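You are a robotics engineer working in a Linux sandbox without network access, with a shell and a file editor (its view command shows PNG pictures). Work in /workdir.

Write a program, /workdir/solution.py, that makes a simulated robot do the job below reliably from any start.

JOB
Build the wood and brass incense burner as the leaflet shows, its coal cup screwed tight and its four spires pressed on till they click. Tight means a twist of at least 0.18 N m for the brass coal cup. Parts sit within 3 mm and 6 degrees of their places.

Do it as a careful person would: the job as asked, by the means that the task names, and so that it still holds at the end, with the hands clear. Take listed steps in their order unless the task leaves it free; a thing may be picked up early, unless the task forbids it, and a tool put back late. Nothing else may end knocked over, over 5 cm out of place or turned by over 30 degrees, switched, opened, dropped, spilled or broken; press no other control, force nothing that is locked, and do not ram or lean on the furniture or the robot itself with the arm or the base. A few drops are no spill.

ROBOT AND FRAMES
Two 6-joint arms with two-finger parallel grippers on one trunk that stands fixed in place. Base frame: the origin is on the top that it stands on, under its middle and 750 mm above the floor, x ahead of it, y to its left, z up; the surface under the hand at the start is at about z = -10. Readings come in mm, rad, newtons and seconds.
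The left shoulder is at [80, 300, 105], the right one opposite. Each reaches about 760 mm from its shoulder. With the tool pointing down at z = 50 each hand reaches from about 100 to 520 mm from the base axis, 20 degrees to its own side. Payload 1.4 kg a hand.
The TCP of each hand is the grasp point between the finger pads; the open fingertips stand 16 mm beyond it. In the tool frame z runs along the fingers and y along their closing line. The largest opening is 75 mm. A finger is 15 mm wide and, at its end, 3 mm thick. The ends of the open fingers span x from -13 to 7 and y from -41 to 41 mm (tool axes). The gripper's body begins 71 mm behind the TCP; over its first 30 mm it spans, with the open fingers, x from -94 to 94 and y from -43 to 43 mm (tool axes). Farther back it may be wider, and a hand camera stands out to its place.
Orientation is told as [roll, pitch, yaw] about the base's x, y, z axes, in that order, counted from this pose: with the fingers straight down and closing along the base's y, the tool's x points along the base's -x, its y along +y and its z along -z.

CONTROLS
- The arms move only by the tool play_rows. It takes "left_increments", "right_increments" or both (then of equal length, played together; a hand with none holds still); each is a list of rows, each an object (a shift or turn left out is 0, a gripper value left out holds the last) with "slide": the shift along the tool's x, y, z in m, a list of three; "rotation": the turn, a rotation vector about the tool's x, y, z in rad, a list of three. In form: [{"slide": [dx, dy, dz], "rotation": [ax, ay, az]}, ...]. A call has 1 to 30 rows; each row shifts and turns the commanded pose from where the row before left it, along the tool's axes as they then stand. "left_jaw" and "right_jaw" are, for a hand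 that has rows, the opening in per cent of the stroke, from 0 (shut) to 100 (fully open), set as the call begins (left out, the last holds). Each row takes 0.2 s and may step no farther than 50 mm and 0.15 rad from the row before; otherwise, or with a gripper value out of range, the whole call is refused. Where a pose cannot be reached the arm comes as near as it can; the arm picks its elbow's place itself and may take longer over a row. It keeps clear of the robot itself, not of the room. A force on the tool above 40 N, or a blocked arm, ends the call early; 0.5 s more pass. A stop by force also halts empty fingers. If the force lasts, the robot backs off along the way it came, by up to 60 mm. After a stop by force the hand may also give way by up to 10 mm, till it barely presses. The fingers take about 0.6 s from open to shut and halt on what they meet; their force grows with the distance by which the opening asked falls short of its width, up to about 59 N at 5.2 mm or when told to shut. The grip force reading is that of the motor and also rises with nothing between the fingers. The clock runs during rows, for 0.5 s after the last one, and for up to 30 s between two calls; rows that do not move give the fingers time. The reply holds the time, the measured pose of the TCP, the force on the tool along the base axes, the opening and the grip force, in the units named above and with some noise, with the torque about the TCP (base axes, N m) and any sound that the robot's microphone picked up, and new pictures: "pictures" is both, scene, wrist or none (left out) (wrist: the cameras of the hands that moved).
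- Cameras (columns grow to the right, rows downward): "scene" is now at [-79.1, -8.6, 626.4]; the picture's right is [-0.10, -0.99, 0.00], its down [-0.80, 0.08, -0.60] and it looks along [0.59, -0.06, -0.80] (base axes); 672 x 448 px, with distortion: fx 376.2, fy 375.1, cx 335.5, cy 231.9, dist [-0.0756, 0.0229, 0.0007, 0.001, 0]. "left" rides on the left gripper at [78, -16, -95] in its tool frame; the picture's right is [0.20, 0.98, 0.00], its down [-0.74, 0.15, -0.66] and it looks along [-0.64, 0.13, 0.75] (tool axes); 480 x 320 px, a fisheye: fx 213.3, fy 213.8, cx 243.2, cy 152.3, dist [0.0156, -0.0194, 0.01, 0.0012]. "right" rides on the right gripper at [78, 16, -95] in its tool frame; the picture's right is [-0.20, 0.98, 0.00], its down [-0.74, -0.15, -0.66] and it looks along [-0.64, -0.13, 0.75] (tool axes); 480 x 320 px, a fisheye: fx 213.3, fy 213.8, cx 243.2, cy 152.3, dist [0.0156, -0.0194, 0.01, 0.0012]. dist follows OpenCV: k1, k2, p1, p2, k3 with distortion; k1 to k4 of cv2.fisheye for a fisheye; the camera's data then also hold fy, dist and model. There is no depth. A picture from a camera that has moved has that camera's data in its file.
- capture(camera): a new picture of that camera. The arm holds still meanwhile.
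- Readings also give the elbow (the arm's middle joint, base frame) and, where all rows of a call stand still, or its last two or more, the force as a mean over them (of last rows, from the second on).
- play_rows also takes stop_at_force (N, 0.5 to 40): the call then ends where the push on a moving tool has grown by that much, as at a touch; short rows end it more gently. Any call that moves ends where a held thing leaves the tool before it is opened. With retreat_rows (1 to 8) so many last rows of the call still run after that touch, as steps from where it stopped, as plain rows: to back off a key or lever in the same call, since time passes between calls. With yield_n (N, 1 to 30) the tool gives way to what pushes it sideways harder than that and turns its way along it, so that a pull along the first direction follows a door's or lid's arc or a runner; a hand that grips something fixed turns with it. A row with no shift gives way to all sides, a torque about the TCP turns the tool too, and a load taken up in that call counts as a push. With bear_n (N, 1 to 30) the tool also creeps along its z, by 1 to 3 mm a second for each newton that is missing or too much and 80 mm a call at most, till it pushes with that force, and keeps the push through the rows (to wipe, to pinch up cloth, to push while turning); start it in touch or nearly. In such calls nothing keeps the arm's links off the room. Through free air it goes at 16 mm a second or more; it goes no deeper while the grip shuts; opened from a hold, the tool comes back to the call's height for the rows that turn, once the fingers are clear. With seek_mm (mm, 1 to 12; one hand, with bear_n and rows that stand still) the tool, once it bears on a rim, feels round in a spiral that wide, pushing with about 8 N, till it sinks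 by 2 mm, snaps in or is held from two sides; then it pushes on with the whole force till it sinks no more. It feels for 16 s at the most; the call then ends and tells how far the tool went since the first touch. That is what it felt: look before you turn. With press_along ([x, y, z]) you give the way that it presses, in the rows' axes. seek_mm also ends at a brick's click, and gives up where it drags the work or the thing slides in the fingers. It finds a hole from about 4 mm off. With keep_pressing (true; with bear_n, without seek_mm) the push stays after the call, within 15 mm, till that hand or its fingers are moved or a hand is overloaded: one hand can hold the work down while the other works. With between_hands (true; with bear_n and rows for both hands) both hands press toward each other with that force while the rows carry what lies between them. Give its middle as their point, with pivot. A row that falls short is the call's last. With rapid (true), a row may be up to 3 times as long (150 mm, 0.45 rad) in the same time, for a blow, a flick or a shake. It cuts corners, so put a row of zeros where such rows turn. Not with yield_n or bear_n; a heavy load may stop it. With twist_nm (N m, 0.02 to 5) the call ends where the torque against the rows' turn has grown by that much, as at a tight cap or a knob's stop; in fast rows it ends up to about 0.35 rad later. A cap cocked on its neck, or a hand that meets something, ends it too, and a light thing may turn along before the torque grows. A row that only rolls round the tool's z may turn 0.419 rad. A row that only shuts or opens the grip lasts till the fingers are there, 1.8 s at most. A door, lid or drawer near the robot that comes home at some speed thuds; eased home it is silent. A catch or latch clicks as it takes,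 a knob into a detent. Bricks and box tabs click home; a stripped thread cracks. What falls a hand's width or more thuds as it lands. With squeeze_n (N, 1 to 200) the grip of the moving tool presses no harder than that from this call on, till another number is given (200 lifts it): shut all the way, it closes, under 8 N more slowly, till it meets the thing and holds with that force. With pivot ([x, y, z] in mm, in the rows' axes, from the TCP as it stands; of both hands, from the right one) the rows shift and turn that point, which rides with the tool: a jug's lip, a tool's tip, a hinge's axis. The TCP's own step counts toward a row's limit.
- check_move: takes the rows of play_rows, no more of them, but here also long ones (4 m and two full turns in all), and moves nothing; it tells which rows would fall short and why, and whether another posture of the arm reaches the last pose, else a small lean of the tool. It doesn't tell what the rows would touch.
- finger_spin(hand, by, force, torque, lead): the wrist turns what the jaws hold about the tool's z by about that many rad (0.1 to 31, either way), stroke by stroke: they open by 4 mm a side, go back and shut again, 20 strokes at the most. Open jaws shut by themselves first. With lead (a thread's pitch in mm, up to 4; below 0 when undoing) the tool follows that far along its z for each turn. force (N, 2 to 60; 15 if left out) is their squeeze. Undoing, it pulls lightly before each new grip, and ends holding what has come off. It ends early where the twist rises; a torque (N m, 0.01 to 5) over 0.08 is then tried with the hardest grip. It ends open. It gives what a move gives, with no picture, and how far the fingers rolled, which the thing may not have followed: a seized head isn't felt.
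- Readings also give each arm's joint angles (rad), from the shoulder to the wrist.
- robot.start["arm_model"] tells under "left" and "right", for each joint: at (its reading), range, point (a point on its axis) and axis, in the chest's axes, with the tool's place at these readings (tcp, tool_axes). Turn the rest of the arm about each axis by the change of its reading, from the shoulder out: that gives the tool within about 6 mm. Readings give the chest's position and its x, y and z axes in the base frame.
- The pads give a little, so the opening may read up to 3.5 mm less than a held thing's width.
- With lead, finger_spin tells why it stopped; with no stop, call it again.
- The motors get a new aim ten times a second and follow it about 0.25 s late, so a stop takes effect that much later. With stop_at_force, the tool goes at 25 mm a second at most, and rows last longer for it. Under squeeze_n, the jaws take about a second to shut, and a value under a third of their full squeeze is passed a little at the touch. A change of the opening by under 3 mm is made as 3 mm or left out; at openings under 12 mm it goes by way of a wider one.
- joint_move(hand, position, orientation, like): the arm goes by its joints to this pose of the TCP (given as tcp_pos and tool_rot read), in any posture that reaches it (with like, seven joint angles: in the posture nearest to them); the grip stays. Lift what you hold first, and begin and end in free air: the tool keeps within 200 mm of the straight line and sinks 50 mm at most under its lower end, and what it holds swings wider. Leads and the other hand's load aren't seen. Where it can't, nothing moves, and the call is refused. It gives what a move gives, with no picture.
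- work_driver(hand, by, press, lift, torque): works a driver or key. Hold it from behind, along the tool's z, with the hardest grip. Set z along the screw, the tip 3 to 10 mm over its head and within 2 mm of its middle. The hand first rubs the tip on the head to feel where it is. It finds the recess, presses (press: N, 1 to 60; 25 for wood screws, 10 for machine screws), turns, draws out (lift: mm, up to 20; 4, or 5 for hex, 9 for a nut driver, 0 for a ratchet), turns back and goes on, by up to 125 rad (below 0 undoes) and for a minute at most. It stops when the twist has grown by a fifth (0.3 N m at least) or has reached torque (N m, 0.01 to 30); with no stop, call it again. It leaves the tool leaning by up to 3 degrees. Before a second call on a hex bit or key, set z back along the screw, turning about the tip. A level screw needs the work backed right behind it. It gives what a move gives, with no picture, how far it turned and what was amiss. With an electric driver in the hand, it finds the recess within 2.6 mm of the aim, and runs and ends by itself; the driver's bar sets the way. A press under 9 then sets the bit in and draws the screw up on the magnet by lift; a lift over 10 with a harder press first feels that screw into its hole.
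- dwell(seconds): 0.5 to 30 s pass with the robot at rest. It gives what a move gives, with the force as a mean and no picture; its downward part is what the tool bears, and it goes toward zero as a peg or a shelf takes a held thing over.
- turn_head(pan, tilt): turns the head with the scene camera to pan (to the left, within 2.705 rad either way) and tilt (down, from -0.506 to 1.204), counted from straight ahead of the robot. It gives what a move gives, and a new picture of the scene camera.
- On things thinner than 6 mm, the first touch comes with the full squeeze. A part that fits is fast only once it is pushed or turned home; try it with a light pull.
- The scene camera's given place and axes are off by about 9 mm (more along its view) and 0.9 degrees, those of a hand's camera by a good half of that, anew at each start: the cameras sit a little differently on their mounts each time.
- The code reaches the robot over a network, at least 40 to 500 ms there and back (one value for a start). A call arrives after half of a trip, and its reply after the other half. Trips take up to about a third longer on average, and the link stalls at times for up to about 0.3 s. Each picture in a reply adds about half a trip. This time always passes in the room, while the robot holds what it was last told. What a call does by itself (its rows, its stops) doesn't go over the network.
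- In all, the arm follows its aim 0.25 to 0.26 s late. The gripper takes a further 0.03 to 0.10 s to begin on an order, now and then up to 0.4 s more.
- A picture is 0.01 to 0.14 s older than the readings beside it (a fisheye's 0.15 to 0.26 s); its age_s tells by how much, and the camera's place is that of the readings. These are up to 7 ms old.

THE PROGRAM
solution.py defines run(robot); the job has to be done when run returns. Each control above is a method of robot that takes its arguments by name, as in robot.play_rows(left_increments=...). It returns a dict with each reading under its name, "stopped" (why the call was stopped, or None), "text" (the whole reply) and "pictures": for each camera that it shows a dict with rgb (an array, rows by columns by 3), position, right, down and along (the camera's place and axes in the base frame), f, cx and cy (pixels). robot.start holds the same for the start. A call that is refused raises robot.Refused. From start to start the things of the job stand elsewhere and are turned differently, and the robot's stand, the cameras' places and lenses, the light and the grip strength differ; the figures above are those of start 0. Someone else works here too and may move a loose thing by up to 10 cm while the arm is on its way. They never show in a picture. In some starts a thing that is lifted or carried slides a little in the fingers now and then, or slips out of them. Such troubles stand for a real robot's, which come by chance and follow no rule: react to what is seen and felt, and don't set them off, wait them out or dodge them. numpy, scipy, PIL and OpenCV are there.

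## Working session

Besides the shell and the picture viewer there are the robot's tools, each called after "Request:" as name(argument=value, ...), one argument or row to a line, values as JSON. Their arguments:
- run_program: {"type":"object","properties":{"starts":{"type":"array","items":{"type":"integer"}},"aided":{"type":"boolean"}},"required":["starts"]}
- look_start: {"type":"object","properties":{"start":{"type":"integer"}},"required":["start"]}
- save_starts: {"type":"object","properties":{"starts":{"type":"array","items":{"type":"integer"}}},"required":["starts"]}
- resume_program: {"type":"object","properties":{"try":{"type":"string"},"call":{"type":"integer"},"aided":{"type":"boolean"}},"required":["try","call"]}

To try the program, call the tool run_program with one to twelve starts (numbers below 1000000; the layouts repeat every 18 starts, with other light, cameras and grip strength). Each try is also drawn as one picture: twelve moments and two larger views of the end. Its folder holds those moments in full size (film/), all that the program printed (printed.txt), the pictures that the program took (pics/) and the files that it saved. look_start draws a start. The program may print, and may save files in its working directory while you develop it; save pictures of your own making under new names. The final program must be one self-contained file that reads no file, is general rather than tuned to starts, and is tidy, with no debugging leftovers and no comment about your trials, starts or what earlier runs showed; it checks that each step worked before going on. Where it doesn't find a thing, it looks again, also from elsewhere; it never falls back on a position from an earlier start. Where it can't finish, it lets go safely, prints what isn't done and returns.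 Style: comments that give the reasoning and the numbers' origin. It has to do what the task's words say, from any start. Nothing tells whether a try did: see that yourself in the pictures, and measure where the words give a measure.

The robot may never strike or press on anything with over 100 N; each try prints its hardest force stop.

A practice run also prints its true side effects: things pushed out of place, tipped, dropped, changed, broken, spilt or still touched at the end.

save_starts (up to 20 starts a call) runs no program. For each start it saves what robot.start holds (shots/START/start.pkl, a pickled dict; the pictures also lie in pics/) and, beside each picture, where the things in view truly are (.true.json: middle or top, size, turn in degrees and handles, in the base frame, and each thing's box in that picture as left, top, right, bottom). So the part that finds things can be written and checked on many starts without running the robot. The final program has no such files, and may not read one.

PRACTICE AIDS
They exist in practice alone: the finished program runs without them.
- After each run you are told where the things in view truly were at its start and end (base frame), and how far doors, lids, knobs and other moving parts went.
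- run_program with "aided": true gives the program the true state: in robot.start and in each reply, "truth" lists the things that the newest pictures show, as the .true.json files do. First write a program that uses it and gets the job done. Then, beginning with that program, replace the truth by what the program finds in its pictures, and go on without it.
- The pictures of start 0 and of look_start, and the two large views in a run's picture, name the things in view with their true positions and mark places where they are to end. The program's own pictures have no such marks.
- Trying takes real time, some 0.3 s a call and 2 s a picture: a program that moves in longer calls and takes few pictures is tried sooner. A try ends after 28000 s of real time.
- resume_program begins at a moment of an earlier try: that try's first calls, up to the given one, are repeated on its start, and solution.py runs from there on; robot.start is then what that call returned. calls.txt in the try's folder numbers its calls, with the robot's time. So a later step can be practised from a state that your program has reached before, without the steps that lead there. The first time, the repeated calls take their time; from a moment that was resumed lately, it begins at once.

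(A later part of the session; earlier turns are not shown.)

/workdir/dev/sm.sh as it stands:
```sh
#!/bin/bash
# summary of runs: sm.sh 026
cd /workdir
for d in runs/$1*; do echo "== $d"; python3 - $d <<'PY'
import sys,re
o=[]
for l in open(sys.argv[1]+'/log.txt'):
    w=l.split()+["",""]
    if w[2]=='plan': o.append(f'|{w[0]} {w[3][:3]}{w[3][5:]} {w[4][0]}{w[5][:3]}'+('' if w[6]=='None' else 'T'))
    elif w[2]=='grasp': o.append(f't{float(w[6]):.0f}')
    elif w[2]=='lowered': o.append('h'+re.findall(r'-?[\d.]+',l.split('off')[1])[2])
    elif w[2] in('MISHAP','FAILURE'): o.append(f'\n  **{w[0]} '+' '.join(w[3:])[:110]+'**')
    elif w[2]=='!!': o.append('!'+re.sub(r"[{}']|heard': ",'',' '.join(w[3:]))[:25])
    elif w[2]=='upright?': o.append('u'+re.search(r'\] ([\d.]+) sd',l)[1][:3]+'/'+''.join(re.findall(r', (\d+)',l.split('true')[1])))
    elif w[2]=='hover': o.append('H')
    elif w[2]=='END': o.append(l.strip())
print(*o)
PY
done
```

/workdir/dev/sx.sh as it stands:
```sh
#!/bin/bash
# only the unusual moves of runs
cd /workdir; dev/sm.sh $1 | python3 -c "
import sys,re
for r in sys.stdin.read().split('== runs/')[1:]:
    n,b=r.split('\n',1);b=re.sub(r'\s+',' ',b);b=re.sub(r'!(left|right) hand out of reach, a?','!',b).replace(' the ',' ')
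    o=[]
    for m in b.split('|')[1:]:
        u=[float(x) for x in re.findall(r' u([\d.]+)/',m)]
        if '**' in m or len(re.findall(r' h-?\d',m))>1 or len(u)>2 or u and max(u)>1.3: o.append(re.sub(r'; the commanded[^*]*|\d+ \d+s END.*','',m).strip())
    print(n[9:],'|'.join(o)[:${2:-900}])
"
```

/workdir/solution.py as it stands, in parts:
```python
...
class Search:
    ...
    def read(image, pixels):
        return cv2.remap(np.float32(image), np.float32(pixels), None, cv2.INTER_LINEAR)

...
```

Request:
run_program(
  starts=[224,225,226,227,228,229,230,231,232,233,240,241],
  aided=true,
)

```text
start 224: the program ran to its end; ended at 1395 s after 868 calls; force stops 0; side effects: none; picture: runs/087_start224/film.png
truly, at the start (base frame, mm): incense burner foot middle [432.0, -159.0, 74.0], turned -6.0 degrees; turned pillar middle [237.0, -7.0, 50.0], turned -90.0 degrees; turned pillar middle [237.0, -59.0, 50.0], turned -90.0 degrees; turned pillar middle [185.0, -7.0, 50.0], turned -90.0 degrees; turned pillar middle [185.0, -59.0, 50.0], turned -90.0 degrees; red middle spindle middle [277.0, -251.0, 30.0], turned -93.0 degrees; incense burner head middle [306.0, -515.0, 26.0], turned -102.0 degrees; pierced brass dome middle [432.0, -298.0, 23.0], turned 141.0 degrees; brass coal cup middle [184.0, -357.0, 25.0], turned 91.0 degrees; brass corner spire middle [310.0, 211.0, 6.0], turned -80.0 degrees; brass corner spire middle [308.0, -33.0, 6.0], turned -35.0 degrees; brass corner spire middle [251.0, 101.0, 6.0], turned -78.0 degrees; brass corner spire middle [299.0, 273.0, 6.0], turned 18.0 degrees; leaflet middle [653.0, -120.0, 131.0], turned -94.0 degrees; pillar holder middle [211.0, -33.0, 8.0], turned -90.0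 degrees; tin of brass polish middle [672.0, -587.0, 12.0], turned -81.0 degrees
truly, at the end (base frame, mm): incense burner foot middle [431.0, -159.0, 74.0], turned -9.0 degrees; turned pillar middle [455.0, -194.0, 84.0], turned -159.0 degrees; turned pillar middle [396.0, -184.0, 84.0], turned -85.0 degrees; turned pillar middle [465.0, -135.0, 84.0], turned -145.0 degrees; turned pillar middle [406.0, -125.0, 84.0], turned -172.0 degrees; red middle spindle middle [431.0, -160.0, 84.0], turned -57.0 degrees; incense burner head middle [431.0, -160.0, 144.0], turned -10.0 degrees; pierced brass dome middle [430.0, -158.0, 210.0], turned 161.0 degrees; brass coal cup middle [431.0, -159.0, 165.0], turned 63.0 degrees; brass corner spire middle [370.0, -202.0, 181.0], turned 108.0 degrees; brass corner spire middle [492.0, -117.0, 181.0], turned 97.0 degrees; brass corner spire middle [388.0, -99.0, 181.0], turned 124.0 degrees; brass corner spire middle [473.0, -221.0, 181.0], turned 99.0 degrees
BUILT

start 225: the program ran to its end; ended at 1447 s after 794 calls; force stops 0; side effects: none; picture: runs/087_start225/film.png
truly, at the start (base frame, mm): incense burner foot middle [376.0, 10.0, 72.0], turned -66.0 degrees; turned pillar middle [117.0, 88.0, 48.0], turned -40.0 degrees; turned pillar middle [157.0, 55.0, 48.0], turned -40.0 degrees; turned pillar middle [84.0, 48.0, 48.0], turned -40.0 degrees; turned pillar middle [124.0, 15.0, 48.0], turned -40.0 degrees; red middle spindle middle [176.0, 314.0, 28.0], turned -116.0 degrees; incense burner head middle [548.0, -158.0, 24.0], turned 101.0 degrees; pierced brass dome middle [325.0, -165.0, 21.0], turned -109.0 degrees; brass coal cup middle [323.0, -345.0, 23.0], turned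 158.0 degrees; brass corner spire middle [270.0, 82.0, 4.0], turned -108.0 degrees; brass corner spire middle [259.0, 211.0, 4.0], turned -43.0 degrees; brass corner spire middle [242.0, -94.0, 4.0], turned 175.0 degrees; brass corner spire middle [199.0, -17.0, 4.0], turned -164.0 degrees; leaflet middle [480.0, 261.0, 129.0], turned -43.0 degrees; pillar holder middle [121.0, 51.0, 6.0], turned -40.0 degrees
truly, at the end (base frame, mm): incense burner foot middle [376.0, 9.0, 72.0], turned -67.0 degrees; turned pillar middle [392.0, 48.0, 82.0], turned -83.0 degrees; turned pillar middle [359.0, -30.0, 82.0], turned -53.0 degrees; turned pillar middle [337.0, 26.0, 82.0], turned -158.0 degrees; red middle spindle middle [376.0, 9.0, 82.0], turned 149.0 degrees; incense burner head middle [376.0, 9.0, 142.0], turned 112.0 degrees; pierced brass dome middle [376.0, 9.0, 208.0], turned -102.0 degrees; brass coal cup middle [376.0, 9.0, 163.0], turned 165.0 degrees; brass corner spire middle [444.0, -20.0, 179.0], turned 99.0 degrees; brass corner spire middle [308.0, 39.0, 179.0], turned 141.0 degrees; brass corner spire middle [347.0, -59.0, 179.0], turned -145.0 degrees; brass corner spire middle [405.0, 78.0, 179.0], turned 168.0 degrees; leaflet middle [480.0, 261.0, 129.0], turned -43.0 degrees
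BUILT

start 226: the program ran to its end; ended at 1440 s after 891 calls; force stops 0; side effects: none; picture: runs/087_start226/film.png
truly, at the start (base frame, mm): incense burner foot middle [417.0, 29.0, 66.0], turned 135.0 degrees; turned pillar middle [288.0, 268.0, 43.0], turned -87.0 degrees; turned pillar middle [291.0, 216.0, 43.0], turned -87.0 degrees; turned pillar middle [236.0, 265.0, 43.0], turned -87.0 degrees; turned pillar middle [239.0, 213.0, 43.0], turned -87.0 degrees; red middle spindle middle [422.0, 283.0, 22.0], turned 8.0 degrees; incense burner head middle [189.0, -150.0, 19.0], turned 141.0 degrees; pierced brass dome middle [489.0, -208.0, 16.0], turned -119.0 degrees; brass coal cup middle [231.0, -346.0, 18.0], turned 96.0 degrees; brass corner spire middle [280.0, 56.0, -2.0], turned -171.0 degrees; brass corner spire middle [510.0, 264.0, -2.0], turned 69.0 degrees; brass corner spire middle [259.0, 448.0, -2.0], turned -1.0 degrees; pillar holder middle [263.0, 240.0, 1.0], turned -87.0 degrees; leaflet middle [668.0, 116.0, 123.0], turned -82.0 degrees; tin of brass polish middle [713.0, -394.0, 5.0], turned -74.0 degrees
truly, at the end (base frame, mm): incense burner foot middle [417.0, 24.0, 66.0], turned 132.0 degrees; turned pillar middle [420.0, 66.0, 76.0], turned -153.0 degrees; turned pillar middle [374.0, 27.0, 76.0], turned -124.0 degrees; turned pillar middle [414.0, -18.0, 76.0], turned -168.0 degrees; incense burner head middle [417.0, 24.0, 136.0], turned -139.0 degrees; pierced brass dome middle [416.0, 24.0, 202.0], turned -93.0 degrees; brass coal cup middle [417.0, 24.0, 157.0], turned 91.0 degrees; brass corner spire middle [411.0, -50.0, 173.0], turned 146.0 degrees; brass corner spire middle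 [491.0, 18.0, 173.0], turned 104.0 degrees; brass corner spire middle [343.0, 29.0, 173.0], turned 130.0 degrees; brass corner spire middle [422.0, 98.0, 173.0], turned 150.0 degrees
BUILT

start 227: the program ran to its end; ended at 1211 s after 771 calls; force stops 0; side effects: none; picture: runs/087_start227/film.png
truly, at the start (base frame, mm): incense burner foot middle [330.0, -54.0, 68.0], turned -92.0 degrees; turned pillar middle [411.0, 221.0, 45.0], turned -95.0 degrees; turned pillar middle [407.0, 169.0, 45.0], turned -95.0 degrees; turned pillar middle [360.0, 226.0, 45.0], turned -95.0 degrees; turned pillar middle [355.0, 174.0, 45.0], turned -95.0 degrees; red middle spindle middle [405.0, 72.0, 24.0], turned 114.0 degrees; incense burner head middle [290.0, -259.0, 21.0], turned 165.0 degrees; pierced brass dome middle [424.0, -299.0, 18.0], turned 14.0 degrees; brass coal cup middle [556.0, -406.0, 20.0], turned 88.0 degrees; brass corner spire middle [504.0, 188.0, 0.0], turned 94.0 degrees; brass corner spire middle [133.0, 163.0, 0.0], turned 171.0 degrees; brass corner spire middle [191.0, 4.0, 0.0], turned -21.0 degrees; brass corner spire middle [459.0, 32.0, 0.0], turned 5.0 degrees; pillar holder middle [383.0, 197.0, 3.0], turned -95.0 degrees; tin of brass polish middle [679.0, -486.0, 7.0], turned -79.0 degrees; leaflet middle [685.0, 72.0, 125.0], turned -95.0 degrees
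truly, at the end (base frame, mm): incense burner foot middle [331.0, -54.0, 68.0], turned -94.0 degrees; turned pillar middle [358.0, -86.0, 78.0], turned -126.0 degrees; turned pillar middle [363.0, -27.0, 78.0], turned 175.0 degrees; turned pillar middle [303.0, -22.0, 78.0], turned -140.0 degrees; turned pillar middle [299.0, -82.0, 78.0], turned -110.0 degrees; red middle spindle middle [330.0, -54.0, 78.0], turned 109.0 degrees; incense burner head middle [331.0, -54.0, 138.0], turned -95.0 degrees; pierced brass dome middle [331.0, -54.0, 204.0], turned 54.0 degrees; brass coal cup middle [331.0, -54.0, 159.0], turned 72.0 degrees; brass corner spire middle [378.0, -111.0, 175.0], turned 148.0 degrees; brass corner spire middle [274.0, -102.0, 175.0], turned -108.0 degrees; brass corner spire middle [283.0, 3.0, 175.0], turned 125.0 degrees; brass corner spire middle [388.0, -7.0, 175.0], turned 131.0 degrees
BUILT

start 228: the program ran to its end; ended at 1145 s after 743 calls; force stops 0; side effects: none; picture: runs/087_start228/film.png
truly, at the start (base frame, mm): incense burner foot middle [323.0, -90.0, 72.0], turned -40.0 degrees; turned pillar middle [289.0, 120.0, 49.0], turned -75.0 degrees; turned pillar middle [303.0, 70.0, 49.0], turned -75.0 degrees; turned pillar middle [239.0, 107.0, 49.0], turned -75.0 degrees; turned pillar middle [252.0, 57.0, 49.0], turned -75.0 degrees; red middle spindle middle [542.0, 37.0, 29.0], turned 15.0 degrees; incense burner head middle [430.0, -285.0, 25.0], turned 104.0 degrees; pierced brass dome middle [210.0, -510.0, 22.0], turned 173.0 degrees; brass coal cup middle [298.0, -312.0, 24.0], turned -178.0 degrees; brass corner spire middle [198.0, 217.0, 4.0], turned 6.0 degrees; brass corner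 spire middle [221.0, 273.0, 4.0], turned 111.0 degrees; brass corner spire middle [391.0, 25.0, 4.0], turned 142.0 degrees; brass corner spire middle [454.0, -74.0, 4.0], turned -132.0 degrees; pillar holder middle [271.0, 88.0, 7.0], turned -75.0 degrees; leaflet middle [702.0, -33.0, 129.0], turned -94.0 degrees; tin of brass polish middle [662.0, -574.0, 11.0], turned -82.0 degrees
truly, at the end (base frame, mm): incense burner foot middle [325.0, -88.0, 72.0], turned -42.0 degrees; turned pillar middle [367.0, -86.0, 83.0], turned -102.0 degrees; turned pillar middle [323.0, -46.0, 83.0], turned -147.0 degrees; turned pillar middle [327.0, -130.0, 83.0], turned -69.0 degrees; turned pillar middle [282.0, -90.0, 83.0], turned -133.0 degrees; red middle spindle middle [324.0, -88.0, 83.0], turned -13.0 degrees; incense burner head middle [325.0, -88.0, 142.0], turned 47.0 degrees; pierced brass dome middle [324.0, -87.0, 208.0], turned -94.0 degrees; brass coal cup middle [325.0, -88.0, 163.0], turned 142.0 degrees; brass corner spire middle [322.0, -14.0, 179.0], turned 135.0 degrees; brass corner spire middle [251.0, -91.0, 179.0], turned 122.0 degrees; brass corner spire middle [328.0, -162.0, 179.0], turned -150.0 degrees; brass corner spire middle [399.0, -85.0, 179.0], turned 111.0 degrees
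BUILT

start 229: the program ran to its end; ended at 1255 s after 766 calls; force stops 0; side effects: none; picture: runs/087_start229/film.png
truly, at the start (base frame, mm): incense burner foot middle [318.0, -120.0, 70.0], turned 89.0 degrees; turned pillar middle [390.0, 105.0, 46.0], turned -102.0 degrees; turned pillar middle [379.0, 54.0, 46.0], turned -102.0 degrees; turned pillar middle [339.0, 116.0, 46.0], turned -102.0 degrees; turned pillar middle [328.0, 65.0, 46.0], turned -102.0 degrees; red middle spindle middle [206.0, 294.0, 26.0], turned -27.0 degrees; incense burner head middle [249.0, -355.0, 22.0], turned 78.0 degrees; pierced brass dome middle [381.0, -395.0, 19.0], turned 0.0 degrees; brass coal cup middle [396.0, -297.0, 21.0], turned 6.0 degrees; brass corner spire middle [244.0, 192.0, 2.0], turned 0.0 degrees; brass corner spire middle [307.0, 224.0, 2.0], turned 53.0 degrees; brass corner spire middle [454.0, 96.0, 2.0], turned 130.0 degrees; brass corner spire middle [135.0, -26.0, 2.0], turned 89.0 degrees; pillar holder middle [359.0, 85.0, 4.0], turned -102.0 degrees; leaflet middle [638.0, 37.0, 127.0], turned -84.0 degrees; tin of brass polish middle [649.0, -583.0, 8.0], turned -80.0 degrees
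truly, at the end (base frame, mm): incense burner foot middle [317.0, -122.0, 70.0], turned 89.0 degrees; turned pillar middle [288.0, -90.0, 80.0], turned -122.0 degrees; turned pillar middle [286.0, -151.0, 80.0], turned -122.0 degrees; red middle spindle middle [318.0, -122.0, 80.0], turned -83.0 degrees; incense burner head middle [317.0, -122.0, 140.0], turned 177.0 degrees; pierced brass dome middle [316.0, -122.0, 206.0], turned 42.0 degrees; brass coal cup middle [317.0, -122.0, 161.0], turned -27.0 degrees; brass corner spire middle [267.0, -67.0, 177.0], turned 117.0 degrees; brass corner spire middle [372.0, -72.0, 177.0], turned 118.0 degrees; brass corner spire middle [263.0, -172.0, 177.0], turned 177.0 degrees; brass corner spire middle [367.0, -176.0, 177.0], turned -140.0 degrees
BUILT

start 230: the program ran to its end; ended at 1535 s after 767 calls; force stops 0; side effects: none; picture: runs/087_start230/film.png
truly, at the start (base frame, mm): incense burner foot middle [399.0, 91.0, 72.0], turned 2.0 degrees; turned pillar middle [250.0, 219.0, 49.0], turned -97.0 degrees; turned pillar middle [243.0, 168.0, 49.0], turned -97.0 degrees; turned pillar middle [198.0, 226.0, 49.0], turned -97.0 degrees; turned pillar middle [192.0, 174.0, 49.0], turned -97.0 degrees; red middle spindle middle [394.0, -47.0, 29.0], turned 172.0 degrees; incense burner head middle [260.0, -188.0, 25.0], turned 93.0 degrees; pierced brass dome middle [191.0, 12.0, 22.0], turned -178.0 degrees; brass coal cup middle [125.0, -199.0, 24.0], turned -115.0 degrees; brass corner spire middle [290.0, 59.0, 5.0], turned 104.0 degrees; brass corner spire middle [411.0, 246.0, 5.0], turned 90.0 degrees; brass corner spire middle [404.0, 379.0, 5.0], turned 145.0 degrees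; brass corner spire middle [111.0, 181.0, 5.0], turned -123.0 degrees; pillar holder middle [221.0, 197.0, 7.0], turned -97.0 degrees; leaflet middle [638.0, 177.0, 130.0], turned -99.0 degrees; tin of brass polish middle [660.0, -398.0, 11.0], turned -81.0 degrees
truly, at the end (base frame, mm): incense burner foot middle [354.0, 156.0, 72.0], turned -2.0 degrees; turned pillar middle [323.0, 127.0, 83.0], turned -107.0 degrees; turned pillar middle [325.0, 187.0, 83.0], turned -137.0 degrees; red middle spindle middle [353.0, 155.0, 83.0], turned 169.0 degrees; incense burner head middle [354.0, 155.0, 143.0], turned 86.0 degrees; pierced brass dome middle [354.0, 156.0, 209.0], turned -138.0 degrees; brass coal cup middle [354.0, 156.0, 164.0], turned -88.0 degrees; brass corner spire middle [403.0, 100.0, 179.0], turned -147.0 degrees; brass corner spire middle [409.0, 205.0, 179.0], turned 146.0 degrees; brass corner spire middle [305.0, 211.0, 179.0], turned 112.0 degrees; brass corner spire middle [298.0, 106.0, 179.0], turned -95.0 degrees
BUILT

start 231: the program ran to its end; ended at 1549 s after 927 calls; force stops 0; side effects: none; picture: runs/087_start231/film.png
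truly, at the start (base frame, mm): incense burner foot middle [340.0, -177.0, 66.0], turned -87.0 degrees; turned pillar middle [128.0, 131.0, 43.0], turned -64.0 degrees; turned pillar middle [151.0, 84.0, 43.0], turned -64.0 degrees; turned pillar middle [82.0, 108.0, 43.0], turned -64.0 degrees; turned pillar middle [104.0, 61.0, 43.0], turned -64.0 degrees; red middle spindle middle [155.0, -13.0, 22.0], turned -138.0 degrees; incense burner head middle [271.0, 38.0, 19.0], turned 173.0 degrees; pierced brass dome middle [275.0, -338.0, 16.0], turned 1.0 degrees; brass coal cup middle [194.0, -160.0, 18.0], turned 91.0 degrees; brass corner spire middle [161.0, 219.0, -2.0], turned 136.0 degrees; brass corner spire middle [214.0, 306.0, -2.0], turned 131.0 degrees; brass corner spire middle [339.0, 188.0, -2.0], turned -35.0 degrees; brass corner spire middle [403.0, 208.0, -2.0], turned 30.0 degrees; leaflet middle [582.0, 152.0, 123.0], turned -94.0 degrees; tin of brass polish middle [616.0, -429.0, 5.0], turned -77.0 degrees; pillar holder middle [116.0, 96.0, 1.0], turned -64.0 degrees
truly, at the end (base frame, mm): incense burner foot middle [340.0, -173.0, 66.0], turned -92.0 degrees; turned pillar middle [368.0, -205.0, 76.0], turned -150.0 degrees; turned pillar middle [309.0, -202.0, 76.0], turned -92.0 degrees; turned pillar middle [371.0, -145.0, 76.0], turned -138.0 degrees; turned pillar middle [311.0, -142.0, 76.0], turned -47.0 degrees; red middle spindle middle [339.0, -173.0, 76.0], turned 160.0 degrees; incense burner head middle [340.0, -174.0, 136.0], turned 177.0 degrees; pierced brass dome middle [339.0, -173.0, 202.0], turned 72.0 degrees; brass coal cup middle [340.0, -173.0, 157.0], turned 56.0 degrees; brass corner spire middle [395.0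, -124.0, 173.0], turned 118.0 degrees; brass corner spire middle [285.0, -224.0, 173.0], turned 110.0 degrees; brass corner spire middle [390.0, -229.0, 173.0], turned 106.0 degrees; brass corner spire middle [290.0, -119.0, 173.0], turned 121.0 degrees
BUILT

start 232: the program ran to its end; ended at 1080 s after 756 calls; force stops 0; side effects: none; picture: runs/087_start232/film.png
truly, at the start (base frame, mm): incense burner foot middle [212.0, -26.0, 74.0], turned 105.0 degrees; turned pillar middle [293.0, 155.0, 51.0], turned -96.0 degrees; turned pillar middle [288.0, 103.0, 51.0], turned -96.0 degrees; turned pillar middle [242.0, 161.0, 51.0], turned -96.0 degrees; turned pillar middle [236.0, 109.0, 51.0], turned -96.0 degrees; red middle spindle middle [486.0, 29.0, 31.0], turned 23.0 degrees; incense burner head middle [365.0, -227.0, 27.0], turned -172.0 degrees; pierced brass dome middle [372.0, -86.0, 24.0], turned -49.0 degrees; brass coal cup middle [498.0, -182.0, 26.0], turned -129.0 degrees; brass corner spire middle [301.0, 307.0, 6.0], turned -144.0 degrees; brass corner spire middle [396.0, 99.0, 6.0], turned 118.0 degrees; brass corner spire middle [271.0, 400.0, 6.0], turned -114.0 degrees; brass corner spire middle [450.0, 100.0, 6.0], turned -150.0 degrees; pillar holder middle [265.0, 132.0, 9.0], turned -96.0 degrees; tin of brass polish middle [664.0, -529.0, 13.0], turned -83.0 degrees; leaflet middle [676.0, 13.0, 131.0], turned -94.0 degrees
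truly, at the end (base frame, mm): incense burner foot middle [211.0, -26.0, 74.0], turned 104.0 degrees; turned pillar middle [174.0, -3.0, 84.0], turned -91.0 degrees; turned pillar middle [188.0, -61.0, 84.0], turned -107.0 degrees; turned pillar middle [233.0, 11.0, 84.0], turned -107.0 degrees; incense burner head middle [211.0, -25.0, 144.0], turned -167.0 degrees; pierced brass dome middle [211.0, -26.0, 210.0], turned -35.0 degrees; brass coal cup middle [211.0, -26.0, 165.0], turned -154.0 degrees; brass corner spire middle [148.0, 14.0, 181.0], turned 137.0 degrees; brass corner spire middle [274.0, -64.0, 181.0], turned 58.0 degrees; brass corner spire middle [250.0, 38.0, 181.0], turned 73.0 degrees; brass corner spire middle [171.0, -88.0, 181.0], turned -67.0 degrees
BUILT

start 233: the program ran to its end; ended at 1076 s after 710 calls; force stops 0; side effects: none; picture: runs/087_start233/film.png
truly, at the start (base frame, mm): incense burner foot middle [297.0, -208.0, 73.0], turned -71.0 degrees; turned pillar middle [238.0, 104.0, 50.0], turned -83.0 degrees; turned pillar middle [245.0, 52.0, 50.0], turned -83.0 degrees; turned pillar middle [186.0, 97.0, 50.0], turned -83.0 degrees; turned pillar middle [193.0, 46.0, 50.0], turned -83.0 degrees; red middle spindle middle [454.0, -124.0, 30.0], turned -35.0 degrees; incense burner head middle [382.0, -391.0, 26.0], turned -68.0 degrees; pierced brass dome middle [107.0, -117.0, 23.0], turned 35.0 degrees; brass coal cup middle [155.0, -542.0, 25.0], turned -77.0 degrees; brass corner spire middle [461.0, 73.0, 6.0], turned 91.0 degrees; brass corner spire middle [246.0, -54.0, 6.0], turned -131.0 degrees; brass corner spire middle [151.0, -41.0, 6.0], turned 79.0 degrees; brass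 corner spire middle [337.0, -73.0, 6.0], turned -13.0 degrees; pillar holder middle [215.0, 75.0, 8.0], turned -83.0 degrees; leaflet middle [600.0, -7.0, 131.0], turned -88.0 degrees; tin of brass polish middle [593.0, -599.0, 12.0], turned -80.0 degrees
truly, at the end (base frame, mm): incense burner foot middle [294.0, -205.0, 73.0], turned -75.0 degrees; turned pillar middle [330.0, -226.0, 84.0], turned 180.0 degrees; turned pillar middle [315.0, -169.0, 84.0], turned -76.0 degrees; turned pillar middle [272.0, -242.0, 84.0], turned -120.0 degrees; turned pillar middle [257.0, -184.0, 84.0], turned -165.0 degrees; incense burner head middle [293.0, -205.0, 144.0], turned 14.0 degrees; pierced brass dome middle [293.0, -205.0, 210.0], turned -70.0 degrees; brass coal cup middle [294.0, -205.0, 165.0], turned -37.0 degrees; brass corner spire middle [331.0, -141.0, 180.0], turned 61.0 degrees; brass corner spire middle [230.0, -167.0, 180.0], turned 106.0 degrees; brass corner spire middle [256.0, -269.0, 180.0], turned -136.0 degrees; brass corner spire middle [357.0, -243.0, 180.0], turned -134.0 degrees
BUILT

start 240: the program ran to its end; ended at 1483 s after 822 calls; force stops 0; side effects: none; picture: runs/087_start240/film.png
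truly, at the start (base frame, mm): incense burner foot middle [202.0, -214.0, 66.0], turned 9.0 degrees; turned pillar middle [285.0, -26.0, 43.0], turned -126.0 degrees; turned pillar middle [255.0, -68.0, 43.0], turned -126.0 degrees; turned pillar middle [243.0, 5.0, 43.0], turned -126.0 degrees; turned pillar middle [213.0, -37.0, 43.0], turned -126.0 degrees; red middle spindle middle [244.0, 178.0, 23.0], turned 57.0 degrees; incense burner head middle [219.0, -447.0, 19.0], turned 48.0 degrees; pierced brass dome middle [388.0, -369.0, 16.0], turned 91.0 degrees; brass coal cup middle [378.0, -598.0, 18.0], turned -150.0 degrees; brass corner spire middle [395.0, 8.0, -1.0], turned -96.0 degrees; brass corner spire middle [351.0, -289.0, -1.0], turned 31.0 degrees; brass corner spire middle [365.0, -193.0, -1.0], turned 103.0 degrees; brass corner spire middle [52.0, 80.0, -1.0], turned -15.0 degrees; pillar holder middle [249.0, -31.0, 1.0], turned -126.0 degrees; leaflet middle [654.0, -87.0, 124.0], turned -100.0 degrees; black cake of wool middle [665.0, 624.0, 21.0], turned -93.0 degrees
truly, at the end (base frame, mm): incense burner foot middle [194.0, -217.0, 66.0], turned 5.0 degrees; turned pillar middle [221.0, -185.0, 77.0], turned -145.0 degrees; turned pillar middle [226.0, -244.0, 77.0], turned -175.0 degrees; turned pillar middle [162.0, -190.0, 77.0], turned -116.0 degrees; turned pillar middle [167.0, -249.0, 77.0], turned -116.0 degrees; red middle spindle middle [194.0, -216.0, 77.0], turned 61.0 degrees; incense burner head middle [194.0, -217.0, 137.0], turned 94.0 degrees; pierced brass dome middle [194.0, -217.0, 203.0], turned 139.0 degrees; brass coal cup middle [194.0, -217.0, 158.0], turned -144.0 degrees; brass corner spire middle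 [138.0, -169.0, 173.0], turned 97.0 degrees; brass corner spire middle [250.0, -266.0, 173.0], turned 75.0 degrees; brass corner spire middle [243.0, -161.0, 173.0], turned 49.0 degrees; brass corner spire middle [146.0, -273.0, 173.0], turned 93.0 degrees
BUILT

start 241: the program ran to its end; ended at 1791 s after 1105 calls; force stops 0; side effects: none; picture: runs/087_start241/film.png
truly, at the start (base frame, mm): incense burner foot middle [309.0, -425.0, 73.0], turned -23.0 degrees; turned pillar middle [241.0, 85.0, 50.0], turned -63.0 degrees; turned pillar middle [264.0, 38.0, 50.0], turned -63.0 degrees; turned pillar middle [195.0, 61.0, 50.0], turned -63.0 degrees; turned pillar middle [218.0, 15.0, 50.0], turned -63.0 degrees; red middle spindle middle [154.0, -85.0, 30.0], turned -151.0 degrees; incense burner head middle [304.0, -158.0, 26.0], turned 137.0 degrees; pierced brass dome middle [48.0, -482.0, 23.0], turned -51.0 degrees; brass coal cup middle [135.0, -183.0, 25.0], turned 142.0 degrees; brass corner spire middle [400.0, 98.0, 5.0], turned 31.0 degrees; brass corner spire middle [60.0, -108.0, 5.0], turned -82.0 degrees; brass corner spire middle [345.0, 90.0, 5.0], turned 77.0 degrees; brass corner spire middle [71.0, 46.0, 5.0], turned -79.0 degrees; leaflet middle [569.0, -118.0, 130.0], turned -92.0 degrees; pillar holder middle [229.0, 50.0, 8.0], turned -63.0 degrees; tin of brass polish middle [563.0, -580.0, 12.0], turned -78.0 degrees
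truly, at the end (base frame, mm): incense burner foot middle [303.0, -416.0, 73.0], turned -25.0 degrees; turned pillar middle [317.0, -456.0, 84.0], turned 141.0 degrees; turned pillar middle [343.0, -402.0, 84.0], turned -121.0 degrees; turned pillar middle [264.0, -430.0, 84.0], turned -126.0 degrees; turned pillar middle [289.0, -376.0, 84.0], turned 169.0 degrees; red middle spindle middle [303.0, -416.0, 84.0], turned 134.0 degrees; incense burner head middle [303.0, -416.0, 144.0], turned 64.0 degrees; pierced brass dome middle [303.0, -415.0, 210.0], turned 54.0 degrees; brass coal cup middle [303.0, -416.0, 165.0], turned 59.0 degrees; brass corner spire middle [328.0, -486.0, 180.0], turned 84.0 degrees; brass corner spire middle [233.0, -441.0, 180.0], turned 24.0 degrees; brass corner spire middle [279.0, -346.0, 180.0], turned 110.0 degrees; brass corner spire middle [373.0, -392.0, 180.0], turned 119.0 degrees
BUILT
```

```bash
cd /workdir && dev/sx.sh 087 700
```

```text
224 471 spi2 l1.1 t90 h7.2 h8.4 h2.4|672 spi1 l1.2 t90 !stopped: stopped in row 1 **685 left arm stopped: stopped in row 13 (left hand): held thing left tool; commanded pose is now t**
225 646 spi1 l2.4 t64 h7.5 h6.4 h1.6 t30 !snap
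226 254 hea l0.2 **258 head is not where it was ** H H H|320 cup r1.8 t38 h10.1 h4.4
227 206 hea l0.1 **209 head is not where it was **
228 639 spi1 l2.0 t90 h9.1 h2.3 t30 !snap
229 434 spi0 l1.2 t90 h6.7 h8. h2.5 t30 !snap
230 
231 445 spi2 l1.2 t90 h6. h2.4|554 spi3 l1.2 t90 h6.1 h8. h2.9 t30 !snap|682 spi1 l2.4 **687 spire needs another grip **|688 spi0 l2.1 t77 h7.7 h1.7 t30 !snap|789 spi1 r5.7T **794 spire needs another grip **|795 spi1 l2.1 **801 spire needs another grip **
232 218 hea r0.2 **223 head is not where it was **|452 spi1 l2.1 t64 h9.4 h9.1 h2.4 t30 !snap
233 
240 111 pil2 r1.6 t14 h9.9 h0.4 u0.4/1|580 spi0 r2.8 **591 right hand met something on its way **
241 207 pil2 r0.1 t24 h0.5 u0.5/0 u0.6/0 u0.3/0|529 spi1 l1.0 **534 spire needs another grip **|535 spi2 l1.4 t103 h7.7 h8.6 h2.5|680 spi1 l1.9 t90 h5.2 h6.6 h7.4 h7.3 h7.2 h2.8 t30 !snap|902 spi0 r6.9T t90 !stopped: stopped in row 1 **914 right arm stopped: stopped in row 19 (right hand): held thing left tool; commanded pose is now**
```

```bash
cd /workdir && cat src/*.py > solution.py && wc solution.py && python -c "import ast;ast.parse(open('solution.py').read())" && grep -n -i -E "truth|open\(|imwrite|pickle|np\.save|debug" solution.py | head; awk 'length>100' solution.py | wc -l
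```

```text
  2482  15759 127148 solution.py
0
```

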